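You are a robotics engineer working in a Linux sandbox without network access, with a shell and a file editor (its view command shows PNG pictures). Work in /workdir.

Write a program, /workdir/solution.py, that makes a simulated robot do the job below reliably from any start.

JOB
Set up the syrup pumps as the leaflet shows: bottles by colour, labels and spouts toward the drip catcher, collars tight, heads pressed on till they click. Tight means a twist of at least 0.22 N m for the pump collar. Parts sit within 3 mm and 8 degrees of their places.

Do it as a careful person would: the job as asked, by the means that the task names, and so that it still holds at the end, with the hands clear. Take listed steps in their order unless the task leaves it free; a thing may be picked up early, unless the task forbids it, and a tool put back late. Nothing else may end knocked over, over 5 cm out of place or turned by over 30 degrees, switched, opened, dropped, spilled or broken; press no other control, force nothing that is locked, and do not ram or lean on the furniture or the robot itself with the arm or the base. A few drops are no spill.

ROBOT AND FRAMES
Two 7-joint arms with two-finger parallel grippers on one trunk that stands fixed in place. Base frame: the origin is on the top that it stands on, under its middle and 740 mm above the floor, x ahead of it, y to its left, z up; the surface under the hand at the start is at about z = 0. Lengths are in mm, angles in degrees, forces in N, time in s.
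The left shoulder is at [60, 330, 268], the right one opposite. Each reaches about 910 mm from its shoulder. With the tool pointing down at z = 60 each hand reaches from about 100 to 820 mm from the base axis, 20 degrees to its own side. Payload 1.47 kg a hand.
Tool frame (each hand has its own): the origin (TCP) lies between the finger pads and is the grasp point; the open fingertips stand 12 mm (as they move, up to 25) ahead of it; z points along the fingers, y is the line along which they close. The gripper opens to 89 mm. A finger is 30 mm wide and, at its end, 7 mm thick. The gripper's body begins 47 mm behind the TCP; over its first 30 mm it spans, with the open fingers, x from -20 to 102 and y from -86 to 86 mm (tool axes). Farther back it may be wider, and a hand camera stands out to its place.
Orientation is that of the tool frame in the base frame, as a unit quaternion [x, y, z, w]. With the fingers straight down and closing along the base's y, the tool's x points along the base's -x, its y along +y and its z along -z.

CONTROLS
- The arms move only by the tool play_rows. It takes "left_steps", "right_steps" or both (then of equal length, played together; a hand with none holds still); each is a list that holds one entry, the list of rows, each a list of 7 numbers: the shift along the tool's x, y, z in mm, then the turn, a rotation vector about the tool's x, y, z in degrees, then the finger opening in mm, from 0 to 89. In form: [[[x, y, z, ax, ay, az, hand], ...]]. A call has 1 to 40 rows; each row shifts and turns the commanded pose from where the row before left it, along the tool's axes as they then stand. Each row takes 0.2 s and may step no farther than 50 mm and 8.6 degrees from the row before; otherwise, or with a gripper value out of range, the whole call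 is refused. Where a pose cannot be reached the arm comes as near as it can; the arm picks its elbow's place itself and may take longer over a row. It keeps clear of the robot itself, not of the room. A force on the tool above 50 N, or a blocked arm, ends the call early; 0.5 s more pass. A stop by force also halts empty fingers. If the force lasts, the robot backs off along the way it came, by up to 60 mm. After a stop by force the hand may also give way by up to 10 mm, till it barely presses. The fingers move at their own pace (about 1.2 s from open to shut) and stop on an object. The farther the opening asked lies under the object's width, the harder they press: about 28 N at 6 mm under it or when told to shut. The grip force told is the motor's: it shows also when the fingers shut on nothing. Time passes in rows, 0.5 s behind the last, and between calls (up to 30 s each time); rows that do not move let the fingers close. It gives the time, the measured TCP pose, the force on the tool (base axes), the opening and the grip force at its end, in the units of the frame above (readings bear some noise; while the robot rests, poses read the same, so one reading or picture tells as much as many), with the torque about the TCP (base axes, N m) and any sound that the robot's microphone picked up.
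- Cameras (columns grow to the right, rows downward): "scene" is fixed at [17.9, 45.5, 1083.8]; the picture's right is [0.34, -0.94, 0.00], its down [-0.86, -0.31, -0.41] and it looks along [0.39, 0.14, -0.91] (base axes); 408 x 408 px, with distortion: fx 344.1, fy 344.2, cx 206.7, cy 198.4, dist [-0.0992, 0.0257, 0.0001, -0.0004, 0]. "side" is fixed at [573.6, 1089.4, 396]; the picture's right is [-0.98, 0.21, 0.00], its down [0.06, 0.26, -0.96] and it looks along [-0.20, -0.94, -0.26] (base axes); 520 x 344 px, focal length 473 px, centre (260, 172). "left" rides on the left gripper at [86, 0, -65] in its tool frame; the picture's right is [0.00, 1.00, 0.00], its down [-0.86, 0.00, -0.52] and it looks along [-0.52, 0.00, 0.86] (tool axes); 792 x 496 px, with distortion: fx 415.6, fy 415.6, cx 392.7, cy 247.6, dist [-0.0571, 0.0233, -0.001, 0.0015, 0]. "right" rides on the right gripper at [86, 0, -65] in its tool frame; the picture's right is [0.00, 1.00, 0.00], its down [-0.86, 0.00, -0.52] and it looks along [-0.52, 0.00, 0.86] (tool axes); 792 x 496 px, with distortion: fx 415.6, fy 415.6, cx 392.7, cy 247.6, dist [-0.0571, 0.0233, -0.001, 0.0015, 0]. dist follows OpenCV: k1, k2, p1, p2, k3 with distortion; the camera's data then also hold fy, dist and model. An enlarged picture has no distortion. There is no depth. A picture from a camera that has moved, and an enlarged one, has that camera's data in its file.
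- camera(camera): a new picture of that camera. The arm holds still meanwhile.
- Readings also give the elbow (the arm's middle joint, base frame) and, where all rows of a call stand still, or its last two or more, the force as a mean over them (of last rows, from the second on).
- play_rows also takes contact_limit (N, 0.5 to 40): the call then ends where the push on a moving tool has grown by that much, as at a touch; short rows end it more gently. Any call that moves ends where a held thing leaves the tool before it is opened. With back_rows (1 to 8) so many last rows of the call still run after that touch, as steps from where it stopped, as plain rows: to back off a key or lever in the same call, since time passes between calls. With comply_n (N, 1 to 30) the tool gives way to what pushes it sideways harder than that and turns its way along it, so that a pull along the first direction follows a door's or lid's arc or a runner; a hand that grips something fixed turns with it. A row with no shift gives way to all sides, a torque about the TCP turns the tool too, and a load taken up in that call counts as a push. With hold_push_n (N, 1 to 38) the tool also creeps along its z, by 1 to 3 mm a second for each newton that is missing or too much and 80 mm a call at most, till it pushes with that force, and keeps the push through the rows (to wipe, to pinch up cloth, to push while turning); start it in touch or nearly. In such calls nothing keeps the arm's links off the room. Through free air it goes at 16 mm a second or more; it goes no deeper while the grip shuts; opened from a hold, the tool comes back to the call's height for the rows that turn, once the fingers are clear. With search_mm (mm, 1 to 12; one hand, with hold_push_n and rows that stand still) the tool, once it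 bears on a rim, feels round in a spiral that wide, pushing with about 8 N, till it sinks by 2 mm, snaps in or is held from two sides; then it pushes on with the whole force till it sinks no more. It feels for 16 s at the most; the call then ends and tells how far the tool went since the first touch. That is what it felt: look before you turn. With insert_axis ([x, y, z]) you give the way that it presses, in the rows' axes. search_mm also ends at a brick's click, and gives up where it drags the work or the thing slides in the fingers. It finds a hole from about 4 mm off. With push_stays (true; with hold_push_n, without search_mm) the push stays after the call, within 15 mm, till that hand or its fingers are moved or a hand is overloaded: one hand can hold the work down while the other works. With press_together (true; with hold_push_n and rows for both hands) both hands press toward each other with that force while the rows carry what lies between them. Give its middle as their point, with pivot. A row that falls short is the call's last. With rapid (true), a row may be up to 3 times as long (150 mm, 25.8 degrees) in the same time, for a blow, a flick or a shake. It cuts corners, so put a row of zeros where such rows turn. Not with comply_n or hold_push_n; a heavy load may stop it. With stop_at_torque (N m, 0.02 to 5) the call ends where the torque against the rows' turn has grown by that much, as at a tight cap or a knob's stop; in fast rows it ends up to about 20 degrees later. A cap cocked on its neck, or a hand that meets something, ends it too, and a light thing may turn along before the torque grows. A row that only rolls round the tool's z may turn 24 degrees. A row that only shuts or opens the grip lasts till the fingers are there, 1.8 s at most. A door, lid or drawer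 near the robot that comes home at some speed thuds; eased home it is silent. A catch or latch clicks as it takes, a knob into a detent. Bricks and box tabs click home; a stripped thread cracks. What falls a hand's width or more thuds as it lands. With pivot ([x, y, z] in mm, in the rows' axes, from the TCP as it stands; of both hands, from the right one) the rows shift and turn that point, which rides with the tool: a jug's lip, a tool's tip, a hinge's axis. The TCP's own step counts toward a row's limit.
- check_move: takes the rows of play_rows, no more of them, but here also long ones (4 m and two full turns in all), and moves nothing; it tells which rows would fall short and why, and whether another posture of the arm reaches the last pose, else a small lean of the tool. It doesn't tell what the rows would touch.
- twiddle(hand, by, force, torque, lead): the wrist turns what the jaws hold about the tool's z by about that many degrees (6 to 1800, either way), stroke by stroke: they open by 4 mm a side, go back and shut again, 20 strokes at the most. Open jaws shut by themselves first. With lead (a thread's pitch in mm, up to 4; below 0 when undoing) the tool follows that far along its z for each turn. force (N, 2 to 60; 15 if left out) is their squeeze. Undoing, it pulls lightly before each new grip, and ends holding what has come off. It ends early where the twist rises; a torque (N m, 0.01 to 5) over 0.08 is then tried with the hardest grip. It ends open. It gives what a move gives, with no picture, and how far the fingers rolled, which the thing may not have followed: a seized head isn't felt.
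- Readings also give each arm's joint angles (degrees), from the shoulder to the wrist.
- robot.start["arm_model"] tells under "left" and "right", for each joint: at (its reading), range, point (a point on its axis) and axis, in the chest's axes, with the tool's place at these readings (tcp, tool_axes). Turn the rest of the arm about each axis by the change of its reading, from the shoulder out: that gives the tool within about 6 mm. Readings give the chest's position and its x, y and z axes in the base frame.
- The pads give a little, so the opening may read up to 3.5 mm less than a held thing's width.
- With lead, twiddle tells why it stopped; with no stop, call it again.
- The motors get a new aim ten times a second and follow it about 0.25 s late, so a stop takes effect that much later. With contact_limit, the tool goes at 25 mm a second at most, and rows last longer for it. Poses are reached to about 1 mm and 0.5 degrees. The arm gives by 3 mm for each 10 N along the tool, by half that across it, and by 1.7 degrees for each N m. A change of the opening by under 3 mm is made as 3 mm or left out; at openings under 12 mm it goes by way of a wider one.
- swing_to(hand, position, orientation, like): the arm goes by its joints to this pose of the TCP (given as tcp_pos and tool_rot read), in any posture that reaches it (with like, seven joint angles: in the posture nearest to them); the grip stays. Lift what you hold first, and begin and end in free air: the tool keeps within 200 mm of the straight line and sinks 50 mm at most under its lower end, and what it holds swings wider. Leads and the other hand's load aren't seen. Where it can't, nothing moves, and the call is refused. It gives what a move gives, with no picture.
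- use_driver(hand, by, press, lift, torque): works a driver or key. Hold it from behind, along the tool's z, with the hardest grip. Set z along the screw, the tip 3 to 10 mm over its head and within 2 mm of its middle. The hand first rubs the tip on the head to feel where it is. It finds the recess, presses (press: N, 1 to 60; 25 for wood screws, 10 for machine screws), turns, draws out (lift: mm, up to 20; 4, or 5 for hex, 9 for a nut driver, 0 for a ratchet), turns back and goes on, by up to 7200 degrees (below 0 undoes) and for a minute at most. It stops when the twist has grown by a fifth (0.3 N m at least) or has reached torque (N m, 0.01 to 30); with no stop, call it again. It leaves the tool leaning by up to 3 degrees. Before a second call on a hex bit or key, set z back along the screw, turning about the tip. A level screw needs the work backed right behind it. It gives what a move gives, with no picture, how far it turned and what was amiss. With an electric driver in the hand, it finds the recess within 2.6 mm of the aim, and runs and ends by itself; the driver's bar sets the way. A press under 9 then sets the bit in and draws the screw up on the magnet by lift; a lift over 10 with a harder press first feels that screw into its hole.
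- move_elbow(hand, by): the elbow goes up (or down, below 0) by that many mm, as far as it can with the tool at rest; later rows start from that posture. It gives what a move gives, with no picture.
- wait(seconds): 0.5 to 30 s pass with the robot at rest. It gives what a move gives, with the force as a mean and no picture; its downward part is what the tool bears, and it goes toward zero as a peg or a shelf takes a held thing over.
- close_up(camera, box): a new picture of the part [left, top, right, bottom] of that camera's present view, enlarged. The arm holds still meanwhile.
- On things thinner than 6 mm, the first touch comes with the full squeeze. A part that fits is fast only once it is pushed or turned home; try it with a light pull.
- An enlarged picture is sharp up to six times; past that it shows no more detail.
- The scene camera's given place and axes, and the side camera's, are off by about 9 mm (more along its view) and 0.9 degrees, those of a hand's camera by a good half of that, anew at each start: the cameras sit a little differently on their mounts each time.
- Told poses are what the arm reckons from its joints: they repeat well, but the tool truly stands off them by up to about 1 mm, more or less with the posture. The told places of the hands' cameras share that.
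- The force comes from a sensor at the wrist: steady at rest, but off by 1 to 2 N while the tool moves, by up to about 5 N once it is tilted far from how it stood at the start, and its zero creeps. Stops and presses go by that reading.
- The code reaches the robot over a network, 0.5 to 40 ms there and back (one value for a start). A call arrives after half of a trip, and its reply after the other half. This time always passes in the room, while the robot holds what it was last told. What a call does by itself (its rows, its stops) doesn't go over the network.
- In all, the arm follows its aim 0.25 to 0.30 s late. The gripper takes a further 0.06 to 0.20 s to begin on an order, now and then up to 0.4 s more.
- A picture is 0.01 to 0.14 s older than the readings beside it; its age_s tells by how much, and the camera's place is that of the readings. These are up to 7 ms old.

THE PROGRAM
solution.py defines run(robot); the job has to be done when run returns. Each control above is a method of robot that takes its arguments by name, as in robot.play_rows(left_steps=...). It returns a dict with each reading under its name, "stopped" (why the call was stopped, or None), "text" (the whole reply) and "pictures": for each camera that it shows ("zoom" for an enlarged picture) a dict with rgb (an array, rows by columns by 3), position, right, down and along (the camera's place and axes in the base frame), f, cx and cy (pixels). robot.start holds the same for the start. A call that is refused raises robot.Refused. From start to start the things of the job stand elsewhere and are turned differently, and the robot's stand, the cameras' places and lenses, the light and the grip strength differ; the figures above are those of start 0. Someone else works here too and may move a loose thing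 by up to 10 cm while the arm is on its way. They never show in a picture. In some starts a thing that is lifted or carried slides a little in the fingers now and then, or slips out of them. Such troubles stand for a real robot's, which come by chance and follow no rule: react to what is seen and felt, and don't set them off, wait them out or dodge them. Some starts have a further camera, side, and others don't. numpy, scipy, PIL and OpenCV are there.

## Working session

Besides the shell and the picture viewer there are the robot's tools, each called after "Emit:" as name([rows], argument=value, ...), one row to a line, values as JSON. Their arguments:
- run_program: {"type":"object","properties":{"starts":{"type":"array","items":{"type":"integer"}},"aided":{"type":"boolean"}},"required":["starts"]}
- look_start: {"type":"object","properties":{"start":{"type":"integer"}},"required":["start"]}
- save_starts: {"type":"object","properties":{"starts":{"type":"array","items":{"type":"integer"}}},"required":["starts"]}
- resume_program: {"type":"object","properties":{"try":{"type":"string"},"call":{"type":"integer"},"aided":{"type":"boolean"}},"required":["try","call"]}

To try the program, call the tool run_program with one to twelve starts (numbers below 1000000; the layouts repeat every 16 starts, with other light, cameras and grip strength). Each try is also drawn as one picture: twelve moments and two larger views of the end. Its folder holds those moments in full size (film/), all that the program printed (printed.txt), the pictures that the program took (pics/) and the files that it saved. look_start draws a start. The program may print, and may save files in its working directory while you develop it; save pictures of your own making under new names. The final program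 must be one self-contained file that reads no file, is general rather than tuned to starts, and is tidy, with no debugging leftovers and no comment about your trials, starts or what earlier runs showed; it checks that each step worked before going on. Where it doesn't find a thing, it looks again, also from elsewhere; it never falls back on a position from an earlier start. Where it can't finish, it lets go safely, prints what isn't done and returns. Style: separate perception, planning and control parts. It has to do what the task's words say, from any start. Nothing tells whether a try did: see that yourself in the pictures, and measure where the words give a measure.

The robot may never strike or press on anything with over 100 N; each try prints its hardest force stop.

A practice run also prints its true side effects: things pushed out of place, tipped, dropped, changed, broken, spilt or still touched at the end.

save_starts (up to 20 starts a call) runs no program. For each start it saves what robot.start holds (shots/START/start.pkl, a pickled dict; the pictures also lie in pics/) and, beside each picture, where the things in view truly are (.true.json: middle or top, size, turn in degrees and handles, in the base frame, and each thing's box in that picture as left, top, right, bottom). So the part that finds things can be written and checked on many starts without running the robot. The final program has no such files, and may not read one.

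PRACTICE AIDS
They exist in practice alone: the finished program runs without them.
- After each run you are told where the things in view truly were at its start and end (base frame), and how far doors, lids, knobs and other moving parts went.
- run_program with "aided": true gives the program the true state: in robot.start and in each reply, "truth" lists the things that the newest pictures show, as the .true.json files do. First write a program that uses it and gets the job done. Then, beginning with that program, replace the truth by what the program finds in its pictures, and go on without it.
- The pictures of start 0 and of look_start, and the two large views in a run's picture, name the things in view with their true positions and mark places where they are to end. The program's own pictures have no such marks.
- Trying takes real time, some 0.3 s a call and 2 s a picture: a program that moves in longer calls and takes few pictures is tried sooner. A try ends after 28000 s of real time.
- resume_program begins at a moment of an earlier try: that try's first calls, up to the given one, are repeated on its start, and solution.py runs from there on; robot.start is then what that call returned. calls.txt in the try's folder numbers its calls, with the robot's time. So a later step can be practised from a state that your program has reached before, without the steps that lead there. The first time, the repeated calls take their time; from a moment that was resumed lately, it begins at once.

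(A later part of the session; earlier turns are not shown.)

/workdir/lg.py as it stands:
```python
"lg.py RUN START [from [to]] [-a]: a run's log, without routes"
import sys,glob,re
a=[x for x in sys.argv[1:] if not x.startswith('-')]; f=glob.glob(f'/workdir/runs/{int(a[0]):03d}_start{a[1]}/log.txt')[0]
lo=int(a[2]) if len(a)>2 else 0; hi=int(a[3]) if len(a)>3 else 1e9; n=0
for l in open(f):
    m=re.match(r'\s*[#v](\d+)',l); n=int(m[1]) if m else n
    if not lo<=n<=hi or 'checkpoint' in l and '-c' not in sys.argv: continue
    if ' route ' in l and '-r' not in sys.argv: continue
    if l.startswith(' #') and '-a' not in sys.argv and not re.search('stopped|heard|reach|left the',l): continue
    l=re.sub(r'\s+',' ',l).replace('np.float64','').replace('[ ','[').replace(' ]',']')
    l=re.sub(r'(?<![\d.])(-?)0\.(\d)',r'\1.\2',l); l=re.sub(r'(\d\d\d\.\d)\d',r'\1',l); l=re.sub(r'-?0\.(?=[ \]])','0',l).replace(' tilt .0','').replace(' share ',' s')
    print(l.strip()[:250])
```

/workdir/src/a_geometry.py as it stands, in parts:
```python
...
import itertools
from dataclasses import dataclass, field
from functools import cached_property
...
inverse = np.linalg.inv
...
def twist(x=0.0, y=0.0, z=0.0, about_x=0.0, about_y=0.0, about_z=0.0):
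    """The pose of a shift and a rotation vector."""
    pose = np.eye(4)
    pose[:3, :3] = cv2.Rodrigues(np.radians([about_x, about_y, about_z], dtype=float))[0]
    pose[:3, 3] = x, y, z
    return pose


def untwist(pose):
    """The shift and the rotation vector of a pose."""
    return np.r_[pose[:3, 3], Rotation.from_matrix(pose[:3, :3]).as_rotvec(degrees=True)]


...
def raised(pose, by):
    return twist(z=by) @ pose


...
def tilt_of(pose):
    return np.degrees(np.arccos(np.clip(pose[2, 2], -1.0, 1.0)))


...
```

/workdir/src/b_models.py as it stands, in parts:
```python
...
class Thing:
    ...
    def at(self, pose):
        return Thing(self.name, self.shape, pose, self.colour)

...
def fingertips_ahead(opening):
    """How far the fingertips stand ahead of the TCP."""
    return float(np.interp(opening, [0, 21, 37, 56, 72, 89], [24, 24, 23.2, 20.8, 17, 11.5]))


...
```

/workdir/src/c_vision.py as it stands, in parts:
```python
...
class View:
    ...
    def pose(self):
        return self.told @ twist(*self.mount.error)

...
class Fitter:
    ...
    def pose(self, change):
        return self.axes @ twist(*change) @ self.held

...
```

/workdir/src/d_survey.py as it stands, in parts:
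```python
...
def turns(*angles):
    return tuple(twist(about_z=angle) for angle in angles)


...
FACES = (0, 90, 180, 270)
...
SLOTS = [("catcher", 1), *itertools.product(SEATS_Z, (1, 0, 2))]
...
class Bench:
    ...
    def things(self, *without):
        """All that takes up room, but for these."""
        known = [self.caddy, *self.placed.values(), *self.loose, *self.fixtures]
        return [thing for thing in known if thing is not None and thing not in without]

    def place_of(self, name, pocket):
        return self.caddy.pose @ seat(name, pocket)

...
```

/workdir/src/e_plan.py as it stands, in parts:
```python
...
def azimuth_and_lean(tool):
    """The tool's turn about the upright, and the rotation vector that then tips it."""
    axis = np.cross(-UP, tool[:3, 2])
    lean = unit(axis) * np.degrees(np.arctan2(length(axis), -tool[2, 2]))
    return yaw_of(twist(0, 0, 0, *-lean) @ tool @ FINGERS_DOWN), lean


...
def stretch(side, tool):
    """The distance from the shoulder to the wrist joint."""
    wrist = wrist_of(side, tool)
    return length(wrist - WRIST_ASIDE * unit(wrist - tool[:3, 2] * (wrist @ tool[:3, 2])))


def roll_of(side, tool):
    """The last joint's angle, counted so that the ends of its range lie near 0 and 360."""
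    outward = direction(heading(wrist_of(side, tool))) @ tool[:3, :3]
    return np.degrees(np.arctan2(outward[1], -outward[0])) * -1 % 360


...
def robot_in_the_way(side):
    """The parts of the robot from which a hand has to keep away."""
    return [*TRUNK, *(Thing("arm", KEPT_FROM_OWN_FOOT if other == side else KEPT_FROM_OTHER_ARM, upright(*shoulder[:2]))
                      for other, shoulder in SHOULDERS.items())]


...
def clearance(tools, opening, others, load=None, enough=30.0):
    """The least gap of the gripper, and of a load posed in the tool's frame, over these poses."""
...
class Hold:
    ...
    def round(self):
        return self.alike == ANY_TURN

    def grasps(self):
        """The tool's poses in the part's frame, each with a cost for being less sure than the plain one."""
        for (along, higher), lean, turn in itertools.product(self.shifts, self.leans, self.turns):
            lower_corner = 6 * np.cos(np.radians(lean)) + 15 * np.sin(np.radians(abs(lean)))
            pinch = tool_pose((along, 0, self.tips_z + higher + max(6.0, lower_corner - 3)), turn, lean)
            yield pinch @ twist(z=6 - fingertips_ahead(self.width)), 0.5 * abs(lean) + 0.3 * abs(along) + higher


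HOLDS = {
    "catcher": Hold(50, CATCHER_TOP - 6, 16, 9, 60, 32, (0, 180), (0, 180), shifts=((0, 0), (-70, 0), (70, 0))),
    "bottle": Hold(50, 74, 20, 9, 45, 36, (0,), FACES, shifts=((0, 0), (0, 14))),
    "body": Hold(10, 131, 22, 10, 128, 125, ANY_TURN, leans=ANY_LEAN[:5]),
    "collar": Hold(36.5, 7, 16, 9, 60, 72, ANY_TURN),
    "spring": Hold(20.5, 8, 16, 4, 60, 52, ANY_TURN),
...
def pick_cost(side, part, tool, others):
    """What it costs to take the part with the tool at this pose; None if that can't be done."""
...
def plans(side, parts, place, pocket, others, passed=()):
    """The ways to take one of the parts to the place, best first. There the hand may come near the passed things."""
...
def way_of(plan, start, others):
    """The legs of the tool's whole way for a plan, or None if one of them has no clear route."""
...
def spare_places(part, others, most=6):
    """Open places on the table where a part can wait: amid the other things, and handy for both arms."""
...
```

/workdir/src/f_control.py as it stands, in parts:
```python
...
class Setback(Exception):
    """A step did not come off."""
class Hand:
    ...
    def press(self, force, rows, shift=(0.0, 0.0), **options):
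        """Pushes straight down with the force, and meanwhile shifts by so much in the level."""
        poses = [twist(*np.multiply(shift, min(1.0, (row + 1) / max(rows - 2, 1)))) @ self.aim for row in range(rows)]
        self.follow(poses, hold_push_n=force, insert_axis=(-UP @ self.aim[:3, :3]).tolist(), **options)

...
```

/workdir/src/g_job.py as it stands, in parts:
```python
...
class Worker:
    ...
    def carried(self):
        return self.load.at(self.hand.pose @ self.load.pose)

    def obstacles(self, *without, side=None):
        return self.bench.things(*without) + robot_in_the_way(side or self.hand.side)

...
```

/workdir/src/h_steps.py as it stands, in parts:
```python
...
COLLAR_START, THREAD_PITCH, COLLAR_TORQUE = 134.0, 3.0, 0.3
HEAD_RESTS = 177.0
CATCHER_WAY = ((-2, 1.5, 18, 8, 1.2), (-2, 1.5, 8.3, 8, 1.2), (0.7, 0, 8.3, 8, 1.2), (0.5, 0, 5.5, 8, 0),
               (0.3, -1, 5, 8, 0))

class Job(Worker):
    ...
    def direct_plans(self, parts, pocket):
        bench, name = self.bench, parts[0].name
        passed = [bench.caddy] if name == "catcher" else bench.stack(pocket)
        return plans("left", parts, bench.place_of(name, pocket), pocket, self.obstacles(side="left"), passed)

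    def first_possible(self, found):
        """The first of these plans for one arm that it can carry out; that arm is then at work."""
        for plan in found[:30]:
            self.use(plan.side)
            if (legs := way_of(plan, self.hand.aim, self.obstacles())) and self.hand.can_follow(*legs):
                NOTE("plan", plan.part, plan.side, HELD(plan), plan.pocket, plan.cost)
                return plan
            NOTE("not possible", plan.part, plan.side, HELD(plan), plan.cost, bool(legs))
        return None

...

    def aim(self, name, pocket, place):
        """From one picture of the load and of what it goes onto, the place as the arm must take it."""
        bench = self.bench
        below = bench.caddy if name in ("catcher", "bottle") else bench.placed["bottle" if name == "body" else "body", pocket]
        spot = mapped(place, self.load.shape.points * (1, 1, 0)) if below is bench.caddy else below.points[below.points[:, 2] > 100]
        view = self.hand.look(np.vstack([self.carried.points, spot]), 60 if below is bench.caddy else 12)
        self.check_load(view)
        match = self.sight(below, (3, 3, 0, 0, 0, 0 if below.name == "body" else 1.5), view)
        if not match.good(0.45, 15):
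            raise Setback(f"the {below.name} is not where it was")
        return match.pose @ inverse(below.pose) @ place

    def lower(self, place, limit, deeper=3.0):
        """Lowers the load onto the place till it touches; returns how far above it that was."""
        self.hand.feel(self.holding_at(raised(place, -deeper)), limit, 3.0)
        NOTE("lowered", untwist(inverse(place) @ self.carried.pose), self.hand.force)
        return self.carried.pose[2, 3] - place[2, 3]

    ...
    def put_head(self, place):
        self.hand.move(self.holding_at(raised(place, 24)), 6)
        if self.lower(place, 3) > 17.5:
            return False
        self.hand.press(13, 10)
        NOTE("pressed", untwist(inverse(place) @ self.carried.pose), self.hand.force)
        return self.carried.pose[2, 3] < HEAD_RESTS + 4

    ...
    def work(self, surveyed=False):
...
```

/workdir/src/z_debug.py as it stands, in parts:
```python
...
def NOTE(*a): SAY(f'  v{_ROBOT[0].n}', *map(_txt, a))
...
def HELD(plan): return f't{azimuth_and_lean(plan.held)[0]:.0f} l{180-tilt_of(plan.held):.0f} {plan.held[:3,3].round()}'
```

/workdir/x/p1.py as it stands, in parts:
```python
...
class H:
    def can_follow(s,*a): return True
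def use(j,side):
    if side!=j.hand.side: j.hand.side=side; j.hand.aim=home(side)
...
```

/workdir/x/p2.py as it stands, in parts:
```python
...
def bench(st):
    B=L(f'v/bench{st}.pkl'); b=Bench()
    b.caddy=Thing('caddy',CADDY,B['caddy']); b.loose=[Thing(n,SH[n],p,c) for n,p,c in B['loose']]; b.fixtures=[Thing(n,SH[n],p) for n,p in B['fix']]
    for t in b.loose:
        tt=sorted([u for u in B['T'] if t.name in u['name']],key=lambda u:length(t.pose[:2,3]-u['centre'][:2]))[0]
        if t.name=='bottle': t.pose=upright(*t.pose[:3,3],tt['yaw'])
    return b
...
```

Emit:
run_program(starts=[18,26], aided=true)

```text
start 18: the program ran to its end; ended at 341 s after 247 calls; force stops 0; side effects: none; picture: runs/025_start18/film.png
truly, at the start (base frame, mm): syrup caddy middle [219.0, 241.0, 17.0], turned -123.0 degrees; drip catcher middle [255.0, -184.0, 9.0], turned -135.0 degrees; syrup bottle middle [380.0, 426.0, 64.0], turned -163.0 degrees; pump body middle [690.0, 282.0, 99.0], turned -149.0 degrees; pump spring middle [397.0, 0.0, 12.0], turned -7.0 degrees; syrup bottle middle [288.0, 499.0, 64.0], turned -95.0 degrees; pump body middle [634.0, 249.0, 99.0], turned -149.0 degrees; pump spring middle [129.0, 70.0, 12.0], turned -123.0 degrees; syrup bottle middle [393.0, 135.0, 64.0], turned -131.0 degrees; pump body middle [578.0, 216.0, 99.0], turned -149.0 degrees; pump spring middle [317.0, 16.0, 12.0], turned 115.0 degrees; pump collar middle [345.0, 67.0, 10.0], turned 28.0 degrees; pump collar middle [103.0, 7.0, 10.0], turned 37.0 degrees; pump collar middle [58.0, -113.0, 10.0], turned -155.0 degrees; pump head middle [249.0, -76.0, 14.0], turned -112.0 degrees; pump head middle [154.0, -106.0, 14.0], turned -130.0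 degrees
truly, at the end (base frame, mm): syrup caddy middle [219.0, 241.0, 17.0], turned -123.0 degrees; drip catcher middle [255.0, -184.0, 9.0], turned -135.0 degrees; syrup bottle middle [380.0, 426.0, 64.0], turned -163.0 degrees; pump body middle [690.0, 282.0, 99.0], turned -149.0 degrees; pump spring middle [397.0, 0.0, 12.0], turned -7.0 degrees; syrup bottle middle [288.0, 499.0, 64.0], turned -95.0 degrees; pump body middle [634.0, 249.0, 99.0], turned -149.0 degrees; pump spring middle [129.0, 70.0, 12.0], turned -123.0 degrees; syrup bottle middle [393.0, 135.0, 64.0], turned -131.0 degrees; pump body middle [578.0, 216.0, 99.0], turned -149.0 degrees; pump spring middle [317.0, 16.0, 12.0], turned 115.0 degrees; pump collar middle [345.0, 67.0, 10.0], turned 28.0 degrees; pump collar middle [103.0, 7.0, 10.0], turned 37.0 degrees; pump collar middle [58.0, -113.0, 10.0], turned -155.0 degrees; pump head middle [249.0, -76.0, 14.0], turned -112.0 degrees; pump head middle [154.0, -106.0, 14.0], turned -130.0 degrees
Setback: no catcher lies within reach.
Setback: no catcher lies within reach.
Setback: no catcher lies within reach.
Not done: 22 ('install', 'catcher')

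start 26: the program ran to its end; ended at 1275 s after 667 calls; force stops 0; side effects: none; picture: runs/025_start26/film.png
truly, at the start (base frame, mm): syrup caddy middle [377.0, 132.0, 17.0], turned -33.0 degrees; drip catcher middle [280.0, -139.0, 9.0], turned -134.0 degrees; syrup bottle middle [513.0, 486.0, 64.0], turned 128.0 degrees; pump body middle [687.0, 292.0, 99.0], turned -146.0 degrees; pump spring middle [83.0, 99.0, 12.0], turned -81.0 degrees; syrup bottle middle [523.0, 380.0, 64.0], turned -145.0 degrees; pump body middle [632.0, 256.0, 99.0], turned -146.0 degrees; pump spring middle [212.0, 4.0, 12.0], turned -140.0 degrees; syrup bottle middle [432.0, 414.0, 64.0], turned -131.0 degrees; pump body middle [578.0, 220.0, 99.0], turned -146.0 degrees; pump spring middle [272.0, -249.0, 12.0], turned -138.0 degrees; pump collar middle [152.0, -26.0, 10.0], turned -151.0 degrees; pump collar middle [170.0, 59.0, 10.0], turned 180.0 degrees; pump collar middle [101.0, 17.0, 10.0], turned -134.0 degrees; pump head middle [260.0, 39.0, 14.0], turned -137.0 degrees; pump head middle [172.0, -130.0, 14.0], turned 55.0 degrees
truly, at the end (base frame, mm): syrup caddy middle [377.0, 132.0, 17.0], turned -33.0 degrees; drip catcher middle [356.0, 99.0, 17.0], turned -33.0 degrees; syrup bottle middle [324.0, 205.0, 74.0], turned -33.0 degrees; pump body middle [465.0, 111.0, 108.0], turned -167.0 degrees; pump spring middle [466.0, 112.0, 157.0], turned -26.0 degrees; syrup bottle middle [395.0, 159.0, 74.0], turned -33.0 degrees; pump body middle [396.0, 159.0, 108.0], turned -168.0 degrees; pump spring middle [323.0, 204.0, 157.0], turned -96.0 degrees; syrup bottle middle [465.0, 112.0, 74.0], turned -33.0 degrees; pump body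 middle [324.0, 205.0, 108.0], turned -154.0 degrees; pump spring middle [396.0, 158.0, 157.0], turned -98.0 degrees; pump collar middle [324.0, 205.0, 135.0], turned -122.0 degrees; pump collar middle [395.0, 159.0, 135.0], turned -146.0 degrees; pump collar middle [465.0, 112.0, 135.0], turned -100.0 degrees; pump head middle [385.0, 142.0, 184.0], turned -33.0 degrees; pump head middle [313.0, 188.0, 184.0], turned -33.0 degrees
Setback: the fingers did not close on the collar.
Setback: the head does not go in.
Setback: the head does not go in.
Setback: the head does not go in.
Not done: 2 ('install', 'head')
```

```bash
cd /workdir; python3 lg.py 25 18 | grep -E "cannot|possible|plan|SETBACK|refused|no route" | head -8 | cut -c1-400; echo; python3 lg.py 25 26 | grep -E "cannot|possible|SETBACK|refused|no route|station" | cut -c1-200 | head -24; grep -n "step (install head" runs/025_start26/log.txt
```

```text
v85 cannot 26 [192. 270 42.] left hand would fall short: row 25 (row 25: the arm would meet the robot's body; short by 13.0 mm and .0 degrees; another posture of the arm reaches the last pose)
v85 not possible <catcher [254. -185. 0] 45> left t0 l34 [9. 0 34.] 35.03 True
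v86 cannot 25 [192. 270 42.] left hand would fall short: row 24 (row 24: the arm would meet the robot's body; short by 12.0 mm and .0 degrees; another posture of the arm reaches the last pose)
v86 not possible <catcher [254. -185. 0] 45> left t180 l34 [9. 0 34.] 35.18 True
v86 SETBACK no catcher lies within reach
v164 cannot 26 [193. 270 42.] left hand would fall short: row 25 (row 25: the arm would meet the robot's body; short by 12.0 mm and .0 degrees; another posture of the arm reaches the last pose)
v164 not possible <catcher [255. -185. 0] 45> left t0 l34 [9. 0 34.] 35.06 True
v165 cannot 25 [193. 270 42.] left hand would fall short: row 24 (row 24: the arm would meet the robot's body; short by 12.0 mm and .0 degrees; another posture of the arm reaches the last pose)

v267 SETBACK the fingers did not close on the collar
v316 station [[375.5 132.0 0] yaw -33.40 s.65 n 3945]
v496 SETBACK the head does not go in
v554 station [[375.9 132.4 0] yaw -33.54 s.64 n 4139]
v579 SETBACK the head does not go in
v634 station [[375.7 132.4 0] yaw -33.59 s.64 n 4130]
v658 SETBACK the head does not go in
406:  v404 step (install head)
451:  v441 step (install head)
490:  v472 step (install head)
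556:  v554 step (install head)
621:  v634 step (install head)
```

```bash
cd /workdir && python3 lg.py 25 26 472 497 -a | cut -c1-210; python3 - <<'E'
from x.p2 import *
b=bench(2); c=[t for t in b.loose if t.name=='catcher'][0]; O=b.things(c)+robot_in_the_way('left'); P=b.place_of('catcher',1); h=HOLDS['catcher']
for held,doubt in h.grasps():
    if abs(held[0,3])<30 or 180-tilt_of(held)<20 or azimuth_and_lean(held)[0]>90 or azimuth_and_lean(held)[0]<-90: continue
    t=c.pose@held
    print(held[:3,3].round(),held[0,2].round(2),'pick',pick_cost('left',c,t,O),[(round(stretch('left',e:=P@s@held)),round(roll_of('left',e)),round(clearance([e,raised(e,60)],60,[o for o in O if o is not b.caddy]))) for s in turns(0,180)])
E
```

```text
v472 sight head [[323.4 205.0 169.4] yaw -33.77 s.91 n 107] [.78 .42 -.56 0 0 -.36]
v472 fastened (((313.0 188.0 184.0) -33.00 0 (170.0 198.0)))
v472 step (install head)
v473 plan <head [31. -206. 0] 177> left t60 l34 [-5. -8. 36.] 2 26.22
#475 940s l 20r at [59.2 -161.9 95.9] F[1.4 .2 -.9] T[-.1 .23 -.05] op 48.1/.0 J[26, 16, 64, 141, 52, 6, 93]
v476 sight head [[32.44 -208.7 0] yaw 177.8 s.77 n 105] [-1.4 2.19 0 0 0 .45]
#477 942s l 2r at [54.5 -174.2 79.9] F[1.5 .3 -.8] T[-.08 .23 -.06] op 48.1/.1 J[32, 22, 60, 140, 49, 1, 94]
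#478 945s l 14r {'contact_limit': 6} at [38.2 -199.7 34.7] F[1.5 .2 -.6] T[-.06 .23 -.06] op 48.1/.0 J[43, 34, 51, 134, 46, -7, 93]
#479 947s l 1r at [38.3 -199.8 34.7] F[1.5 0 -.4] T[-.04 .22 -.07] op 31.7/26.9 J[43, 34, 51, 134, 46, -7, 93]
#480 949s l 6r at [55.9 -171.5 84.7] F[1.5 .1 -.8] T[-.05 .23 -.06] op 31.7/26.9 J[31, 20, 60, 140, 51, 3, 93]
v481 in hand head [[50.9 -179.2 49.63] yaw 178.0 tilt .7 s.64 n 104] [.42 .32 .03 -.06 .34 0] (((313.0 188.0 184.0) -33.00 0 (170.0 198.0)))
v481 slid head [[50.72 -179.7 49.35] yaw 177.9 tilt 1.3 s.71 n 104] [-.06 .4 .68 -.09 1.09 .08]
#483 959s l 40r at [331.4 23.1 188.5] F[.9 0 -.9] T[-.01 .14 .02] op 31.7/27.3 J[-2, -20, 45, 141, 32, 50, 2]
#484 963s l 19r at [455.4 108.9 236.7] F[.3 -.7 -.3] T[.08 .04 .11] op 31.7/27.1 J[0, -15, 39, 136, -31, 46, -94]
v485 in hand head [[464.6 114.2 201.7] yaw -33.18 tilt .2 s.71 n 104] [-.17 .03 -.02 -.02 .08 -.01] (((385.0 142.0 184.0) -33.00 0 (170.0 198.0)))
v485 sight body [[463.6 111.1 27.] yaw 11.73 s1.00 n 28] [-1.54 -1.19 0 0 0 0]
#486 965s l 3r at [453.6 106.8 228.2] F[0 -.7 0] T[.08 .04 .11] op 31.7/27.6 J[0, -15, 40, 136, -32, 45, -93]
#487 966s l 9r {'contact_limit': 3} at [454.7 106.2 222.5] F[.4 -.7 .3] T[.12 .02 .11] op 31.7/27.3 J[-1, -14, 40, 136, -33, 44, -91] {'stopped': 'row 5: touch'}
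v487 lowered [.39 .78 17.72 .01 .04 .31] [.4 -.7 .3]
#488 967s l 3r at [453.2 106.3 237.3] F[.6 -.8 -.3] T[.1 .09 .13] op 31.7/27.1 J[0, -16, 39, 136, -31, 46, -94]
v489 in hand head [[462.6 111.6 202.3] yaw -33.62 tilt .4 s.72 n 104] [-.07 .02 -.03 -.01 -.36 0] (((385.0 142.0 184.0) -33.00 0 (170.0 198.0)))
v489 sight body [[462.7 111.0 27.] yaw 11.73 s1.00 n 28] [-2.42 -1.06 0 0 0 0]
#490 969s l 3r at [452.1 106.3 229.] F[.2 -.7 -.2] T[.09 .04 .11] op 31.7/27.5 J[0, -15, 39, 137, -31, 44, -93]
#491 970s l 10r {'contact_limit': 3} at [452.4 105.9 224.5] F[.2 -.5 .3] T[.1 .05 .11] op 31.7/26.8 J[0, -15, 39, 137, -32, 44, -92] {'stopped': 'row 4: touch'}
v491 lowered [-.37 -.36 19.73 -.11 -.33 -.21] [.2 -.5 .3]
#492 971s l 3r at [452.8 105.5 237.1] F[.4 -.7 -.3] T[.09 .07 .11] op 31.7/27.3 J[1, -15, 39, 135, -31, 47, -94]
v493 in hand head [[461.8 110.8 202.3] yaw -33.25 tilt .5 s.71 n 104] [-.05 -.01 -.04 0 -.21 -.02] (((385.0 142.0 184.0) -33.00 0 (170.0 198.0)))
v493 sight body [[463.3 111.1 27.] yaw 11.73 s.96 n 28] [-1.77 -1.09 0 0 0 0]
#494 973s l 3r at [453.5 105.5 228.4] F[.4 -.4 -.2] T[.05 .07 .09] op 31.7/26.8 J[0, -14, 40, 136, -32, 46, -93]
#495 974s l 9r {'contact_limit': 3} at [454.2 106.2 222.9] F[.6 -.6 .3] T[.09 .05 .11] op 31.7/27.5 J[0, -14, 40, 136, -33, 45, -92] {'stopped': 'row 4: touch'}
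v495 lowered [.07 .66 18.17 .26 .24 .13] [.6 -.6 .3]
#496 975s l 3r at [453. 105.7 237.7] F[.4 -.7 -.2] T[.09 .07 .11] op 31.7/27.4 J[1, -16, 38, 136, -30, 46, -95]
v496 SETBACK the head does not go in
#497 978s l 10r at [453.9 106.3 367.6] F[.3 -.6 -.1] T[.06 .07 .1] op 31.7/27.2 J[5, -21, 32, 120, -21, 63, -109]
[-64.   0.  33.] -0.41 pick None [(72, 279, 12), (79, 73, 5)]
[-76.   0.  33.] 0.41 pick None [(168, 220, 30), (148, 136, 30)]
[-61.   0.  34.] -0.56 pick 3.199525993866293 [(85, 290, 7), (98, 63, 5)]
[-79.   0.  34.] 0.56 pick None [(205, 217, 25), (184, 139, 29)]
[76.  0. 33.] -0.41 pick None [(148, 316, 30), (168, 40, 30)]
[64.  0. 33.] 0.41 pick None [(79, 253, 5), (72, 99, 12)]
[79.  0. 34.] -0.56 pick None [(184, 319, 30), (205, 37, 30)]
[61.  0. 34.] 0.56 pick None [(98, 243, 5), (85, 110, 7)]
```

```bash
cd /workdir && python3 - <<'E'
p='src/e_plan.py'; s=open(p).read()
s=s.replace('''            yield pinch @ twist(z=6 - fingertips_ahead(self.width)), 0.5 * abs(lean) + 0.3 * abs(along) + higher
''','''            yield (pinch @ twist(z=6 - fingertips_ahead(self.width)),
                   0.3 * abs(lean) + 0.025 * lean ** 2 + 0.15 * abs(along) + higher)
''')
open(p,'w').write(s)
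p='src/h_steps.py'; s=open(p).read()
a=s.index('    def first_possible'); b=s.index('    def aim(')
s=s[:a]+'''    def detours(self, part, pocket):
        """Ways to move a part to an open place, costed together with the way on from there to its slot."""
        places = [spot @ turn for spot in spare_places(part, self.obstacles()) for turn in turns(*FACES)]
        onward = [min((plan.cost for plan in self.direct_plans([part.at(place)], pocket)), default=np.inf)
                  for place in places]
        return [replace(plan, cost=0.5 * plan.cost + onward[index] + DETOUR_COSTS[side])
                for index in np.argsort(onward)[:3] if onward[index] < np.inf for side in DETOUR_COSTS
                for plan in plans(side, [part], places[index], None, self.obstacles(side=side))[:8]]

    def first_possible(self, found):
        """The cheapest of the plans that its arm can carry out; that arm is then at work."""
        for plan in sorted(found, key=lambda plan: plan.cost):
            self.use(plan.side)
            if (legs := way_of(plan, self.hand.aim, self.obstacles())) and self.hand.can_follow(*legs):
                NOTE("plan", plan.part, plan.side, HELD(plan), plan.pocket, plan.cost)
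                return plan
            NOTE("not possible", plan.part, plan.side, HELD(plan), plan.cost, bool(legs))
        return None

    def choose(self, name):
        """The best way to fill a slot with a part of this kind, or else to move one to a better place."""
        bench = self.bench
        pockets = [slot[1] for slot in SLOTS if slot[0] == name and slot not in bench.placed]
        for pocket in pockets if name == "bottle" else pockets[:1]:
            parts = [part for part in bench.loose if part.name == name and part.colour in ("", bench.colours[pocket])]
            direct = self.direct_plans(parts, pocket)[:24] if parts else []
            if plan := self.first_possible([plan for plan in direct if plan.cost < PLAIN_COST]):
                return plan
            detours = [plan for part in parts if name != "body" for plan in self.detours(part, pocket)]
            if plan := self.first_possible([plan for plan in direct if plan.cost >= PLAIN_COST] + detours):
                return plan
        raise Setback(f"no {name} is to be seen within reach")

'''+s[b:]
s=s.replace('''HEAD_RESTS = 177.0
''','''HEAD_RESTS = 177.0
PLAIN_COST, DETOUR_COSTS = 24.0, {"left": 8.0, "right": 45.0}
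''')
s=s.replace('''        if self.lower(place, 3) > 17.5:
            return False
''','''        if self.lower(place, 3) > 16.5:
            self.hand.press(8, 12, search_mm=3)
            NOTE("searched", untwist(inverse(place) @ self.carried.pose), self.hand.force, self.hand.reply["text"][:300])
''')
open(p,'w').write(s)
E
sed -i 's/^from dataclasses import dataclass, field$/from dataclasses import dataclass, field, replace/' src/a_geometry.py
python3 x/p1.py 2 0 6 > v/o1 2>&1 & python3 x/p1.py 10 1 13 > v/o2 2>&1; wait; cat v/o1 v/o2 | cut -c1-250
```

```text
2 ca57/L34 bo12 bo11 bo12 bo7 bo5 bo11 co9 co7 co13/L12 sp7 sp5 sp8 he5 he9 he4 40s
0 ca13 bo11 bo29/STAGE[ 300. -175.] bo20/L12 bo4 bo5 bo10 bo9 co6 co12 co9/L12 sp5 sp10 sp2 he4 he10 he17/L12 53s
6 ca7 bo50/L24/STAGE[400. -25.] bo2 bo8 bo4 bo5 bo12/L12 bo14/L12 co2 co3 co5 sp2 sp2 sp9/L12 he2 he4 he17/L12 50s
10 ca4 bo5 bo10 bo6 bo2 bo2 bo7 co2 co3 co12/L12 sp2 sp2 sp3 he3 he4 he30/L24/STAGE[200. -75.] he2 46s
1 ca7 bo4 bo2 bo5 bo2 bo2 bo2 co4 co9/L12 co9/L12 sp2 sp2 sp5 he2 he2 he25/L24/STAGE[350. 325.] he2 73s
13 ca3 bo31/L24/STAGE[400. 350.] bo2 bo4 bo3 bo2 bo5 bo11/L12 co2 co2 co4 sp2 sp4 sp9/L12 he2 he4 he11/L12 37s
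```

```bash
cd /workdir; ls; wc -l src/*.py; cat build.py
```

```text
ba.py
build.py
dev.py
fake.py
geo.py
lg.py
meas.py
mont.py
pics
runs
shots
solution.py
src
start0
truths.py
v
x
   91 src/a_geometry.py
  283 src/b_models.py
  284 src/c_vision.py
   70 src/d_chart.py
  255 src/d_survey.py
  337 src/e_plan.py
  165 src/f_control.py
  222 src/g_job.py
  226 src/h_steps.py
   66 src/x_base.py
   84 src/z_debug.py
 2083 total
"build.py [dev main.py [state.pkl]] : concatenates src into solution.py; without arguments the debug hooks are stripped"
import sys,glob,re,base64
parts=[open(f).read().rstrip('\n')+'\n' for f in sorted(glob.glob('/workdir/src/[a-h]_*.py'))]
text=''.join(parts)
if len(sys.argv)>1:
    text+=open('/workdir/src/z_debug.py').read()
    st=[a for a in sys.argv[2:] if a.endswith('.pkl')]
    text+='\nSTATE=%r\n'%(open(st[0],'rb').read() if st else None)
    text+=''.join(open(a).read() for a in sys.argv[2:] if a.endswith('.py'))
else:
    text=''.join(l for l in text.splitlines(True) if not re.match(r'\s*(LOG|KEEP|NOTE|CHECKPOINT|CHECKED)\(',l))
open('/workdir/solution.py','w').write(text)
compile(text,'solution.py','exec'); print(len(text.splitlines()),'lines')
```

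```bash
cd /workdir; cat src/h_steps.py
```

```text
# =============================================================================
# The job
# =============================================================================

COLLAR_START, THREAD_PITCH, COLLAR_TORQUE = 134.0, 3.0, 0.3
HEAD_RESTS = 177.0
PLAIN_COST, DETOUR_COSTS = 24.0, {"left": 8.0, "right": 45.0}
CATCHER_WAY = ((-2, 1.5, 18, 8, 1.2), (-2, 1.5, 8.3, 8, 1.2), (0.7, 0, 8.3, 8, 1.2), (0.5, 0, 5.5, 8, 0),
               (0.3, -1, 5, 8, 0))


class Job(Worker):
    """The leaflet's steps."""

    def __init__(self, robot):
        super().__init__(robot)
        self.fastened = set()

    def direct_plans(self, parts, pocket):
        bench, name = self.bench, parts[0].name
        passed = [bench.caddy] if name == "catcher" else bench.stack(pocket)
        return plans("left", parts, bench.place_of(name, pocket), pocket, self.obstacles(side="left"), passed)

    def detours(self, part, pocket):
        """Ways to move a part to an open place, costed together with the way on from there to its slot."""
        places = [spot @ turn for spot in spare_places(part, self.obstacles()) for turn in turns(*FACES)]
        onward = [min((plan.cost for plan in self.direct_plans([part.at(place)], pocket)), default=np.inf)
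                  for place in places]
        return [replace(plan, cost=0.5 * plan.cost + onward[index] + DETOUR_COSTS[side])
                for index in np.argsort(onward)[:3] if onward[index] < np.inf for side in DETOUR_COSTS
                for plan in plans(side, [part], places[index], None, self.obstacles(side=side))[:8]]

    def first_possible(self, found):
        """The cheapest of the plans that its arm can carry out; that arm is then at work."""
        for plan in sorted(found, key=lambda plan: plan.cost):
            self.use(plan.side)
            if (legs := way_of(plan, self.hand.aim, self.obstacles())) and self.hand.can_follow(*legs):
                NOTE("plan", plan.part, plan.side, HELD(plan), plan.pocket, plan.cost)
                return plan
            NOTE("not possible", plan.part, plan.side, HELD(plan), plan.cost, bool(legs))
        return None

    def choose(self, name):
        """The best way to fill a slot with a part of this kind, or else to move one to a better place."""
        bench = self.bench
        pockets = [slot[1] for slot in SLOTS if slot[0] == name and slot not in bench.placed]
        for pocket in pockets if name == "bottle" else pockets[:1]:
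            parts = [part for part in bench.loose if part.name == name and part.colour in ("", bench.colours[pocket])]
            direct = self.direct_plans(parts, pocket)[:24] if parts else []
            if plan := self.first_possible([plan for plan in direct if plan.cost < PLAIN_COST]):
                return plan
            detours = [plan for part in parts if name != "body" for plan in self.detours(part, pocket)]
            if plan := self.first_possible([plan for plan in direct if plan.cost >= PLAIN_COST] + detours):
                return plan
        raise Setback(f"no {name} is to be seen within reach")

    def aim(self, name, pocket, place):
        """From one picture of the load and of what it goes onto, the place as the arm must take it."""
        bench = self.bench
        below = bench.caddy if name in ("catcher", "bottle") else bench.placed["bottle" if name == "body" else "body", pocket]
        spot = mapped(place, self.load.shape.points * (1, 1, 0)) if below is bench.caddy else below.points[below.points[:, 2] > 100]
        view = self.hand.look(np.vstack([self.carried.points, spot]), 60 if below is bench.caddy else 12)
        self.check_load(view)
        match = self.sight(below, (3, 3, 0, 0, 0, 0 if below.name == "body" else 1.5), view)
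        if not match.good(0.45, 15):
            raise Setback(f"the {below.name} is not where it was")
        return match.pose @ inverse(below.pose) @ place

    def lower(self, place, limit, deeper=3.0):
        """Lowers the load onto the place till it touches; returns how far above it that was."""
        self.hand.feel(self.holding_at(raised(place, -deeper)), limit, 3.0)
        NOTE("lowered", untwist(inverse(place) @ self.carried.pose), self.hand.force)
        return self.carried.pose[2, 3] - place[2, 3]

    def put_catcher(self, place):
        """The tray's back wall leaves no room for a finger, so the catcher goes in tilted, a corner first."""
        tray = upright(*place[:3, 3], yaw_of(self.bench.caddy.pose))
        flip = twist(about_z=180 * round(yaw_of(inverse(tray) @ place) / 180))
        for step, pace in zip(CATCHER_WAY, (10, 2, 1, 1, 1)):
            self.hand.move(self.holding_at(place @ flip @ twist(*step) @ flip), pace)
        return True

    def put_bottle(self, place):
        self.hand.move(self.holding_at(raised(place, 29)), 6)
        if self.lower(place, 4) > 12:
            self.hand.press(8, 12, search_mm=3)
            return self.lower(place, 4) < 4
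        return self.carried.pose[2, 3] < place[2, 3] + 4

    def put_body(self, place):
        self.hand.move(self.holding_at(raised(place, 118)), 6)
        return self.lower(place, 3) < 3

    def put_collar(self, place):
        self.hand.move(self.holding_at(raised(place, 68)), 6)
        return self.lower(raised(place, COLLAR_START - place[2, 3]), 3, 1.0) < 6.5

    def put_spring(self, place):
        self.hand.move(self.holding_at(raised(place, 49)), 6)
        return self.lower(place, 3) < 4

    def put_head(self, place):
        self.hand.move(self.holding_at(raised(place, 24)), 6)
        if self.lower(place, 3) > 16.5:
            self.hand.press(8, 12, search_mm=3)
            NOTE("searched", untwist(inverse(place) @ self.carried.pose), self.hand.force, self.hand.reply["text"][:300])
        self.hand.press(13, 10)
        NOTE("pressed", untwist(inverse(place) @ self.carried.pose), self.hand.force)
        return self.carried.pose[2, 3] < HEAD_RESTS + 4

    def install(self, name):
        """Takes a part to its slot, puts it in and sees that it stays there."""
        plan = self.choose(name)
        hand, hover, pocket = self.hand, HOLDS[name].hover, plan.pocket
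        self.take(plan)
        if pocket is None:
            self.set_down(plan.place)
            return
        self.travel(self.holding_at(raised(plan.place, hover)))
        for _ in range(3):
            place = self.aim(name, pocket, plan.place)
            if getattr(self, f"put_{name}")(place):
                break
            hand.move(self.holding_at(raised(place, hover)), 10)
        else:
            raise Setback(f"the {name} does not go in")
        self.let_go(name == "catcher")
        rests = {"collar": COLLAR_START, "head": HEAD_RESTS}.get(name, place[2, 3])
        part = plan.part.at(raised(place, rests - place[2, 3]))
        match = self.sight(part, (1.5, 1.5, 4, 0, 0, 0 if HOLDS[name].round else 3))
        NOTE("placed", name, pocket, TRUE(name, place[:, 3]))
        self.bench.placed[name, pocket] = part

    def stand_over(self, point, stroke, opening, pocket):
        """Brings a hand above the point, upright and with room for the stroke; returns its pose at the point."""
        self.use("left")
        hand = self.hand
        hand.asked = opening
        for tool in stances(point, stroke, opening, self.obstacles(*self.bench.stack(pocket))):
            there = next(routes(hand.side, hand.aim, raised(tool, 45), opening, self.obstacles()), None)
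            if there and hand.can_follow(there, [tool], line(tool, tool @ twist(about_z=stroke))):
                hand.go(there)
                return tool
        raise Setback("the hand has no room above the pump")

    def fasten_collar(self, pocket):
        """Screws the collar down till it is tight."""
        collar = self.bench.placed["collar", pocket]
        tool = self.stand_over(collar.pose[:3, 3] + UP * 32.2, 92, 54, pocket)
        hand, match = self.hand, self.sight(collar, (2.5, 2.5, 0, 0, 0, 0))
        tool[:2, 3] = match.pose[:2, 3]
        if hand.feel(tool, 6):
            raise Setback("the fingers met something beside the collar")
        for _ in range(4):
            rolled, stopped = hand.screw(1440, COLLAR_TORQUE, THREAD_PITCH)
            if rolled < 25 and "torque asked" in stopped:
                break
        else:
            raise Setback("the collar does not come tight")
        hand.move(raised(hand.aim, RETREAT), 12)
        collar.pose[2, 3] = SEATS_Z["collar"]
        self.sight(collar, (1.5, 1.5, 4, 0, 0, 0))
        NOTE("fastened", TRUE("collar", collar.pose[:, 3]))

    def fasten_head(self, pocket):
        """Presses the head down with the shut fingertips till it clicks."""
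        head = self.bench.placed["head", pocket]
        tool = self.stand_over(head.pose[:3, 3] + UP * (HEAD.height + 24), 0, 50, pocket)
        hand = self.hand
        hand.set_fingers(0)
        hand.feel(raised(tool, -6), 4, 3.0)
        while "snap" not in hand.heard and hand.force[2] < 46 and hand.pose[2, 3] > tool[2, 3] - 14:
            astray = tool[:2, 3] - hand.pose[:2, 3]
            hand.follow([twist(*0.7 * astray, -2.5 if hand.force[2] < 22 else -1.5) @ hand.aim])
        clicked = "snap" in hand.heard
        hand.move(raised(tool, 8), 4)
        hand.asked = 60.0
        hand.move(raised(tool, 45), 8)
        head.pose[2, 3] = SEATS_Z["head"]
        self.sight(head, (1.5, 1.5, 4, 0, 0, 5))
        NOTE("fastened", TRUE("head", head.pose[:, 3]))
        if not clicked:
            raise Setback("the head does not click")

    def steps_left(self):
        """The steps still to do, in the leaflet's order, each as a method, a name and a pocket."""
        steps = []
        for slot in SLOTS:
            if slot not in self.bench.placed:
                steps.append(("install", slot[0]))
            if slot[0] in ("collar", "head") and slot not in self.fastened:
                steps.append(("fasten", *slot))
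        return steps

    def fasten(self, name, pocket):
        (self.fasten_collar if name == "collar" else self.fasten_head)(pocket)
        self.fastened.add((name, pocket))

    def work(self, surveyed=False):
        tries = collections.Counter()
        while (steps := self.steps_left()) and tries[len(steps)] < 3:
            tries[len(steps)] += 1
            try:
                if not surveyed:
                    self.survey()
                    surveyed = True
                CHECKPOINT(self)
                NOTE("step", steps[0])
                getattr(self, steps[0][0])(*steps[0][1:])
            except Setback as setback:
                print(f"Setback: {setback}.")
                NOTE("SETBACK", setback)
                surveyed = False
                self.back_off()
        self.travel(home(self.hand.side))
        NOTE("END", len(steps))
        if steps:
            print("Not done:", len(steps), steps[0])


def run(robot):
    job = Job(robot)
    job.make_room()
    job.work()
```

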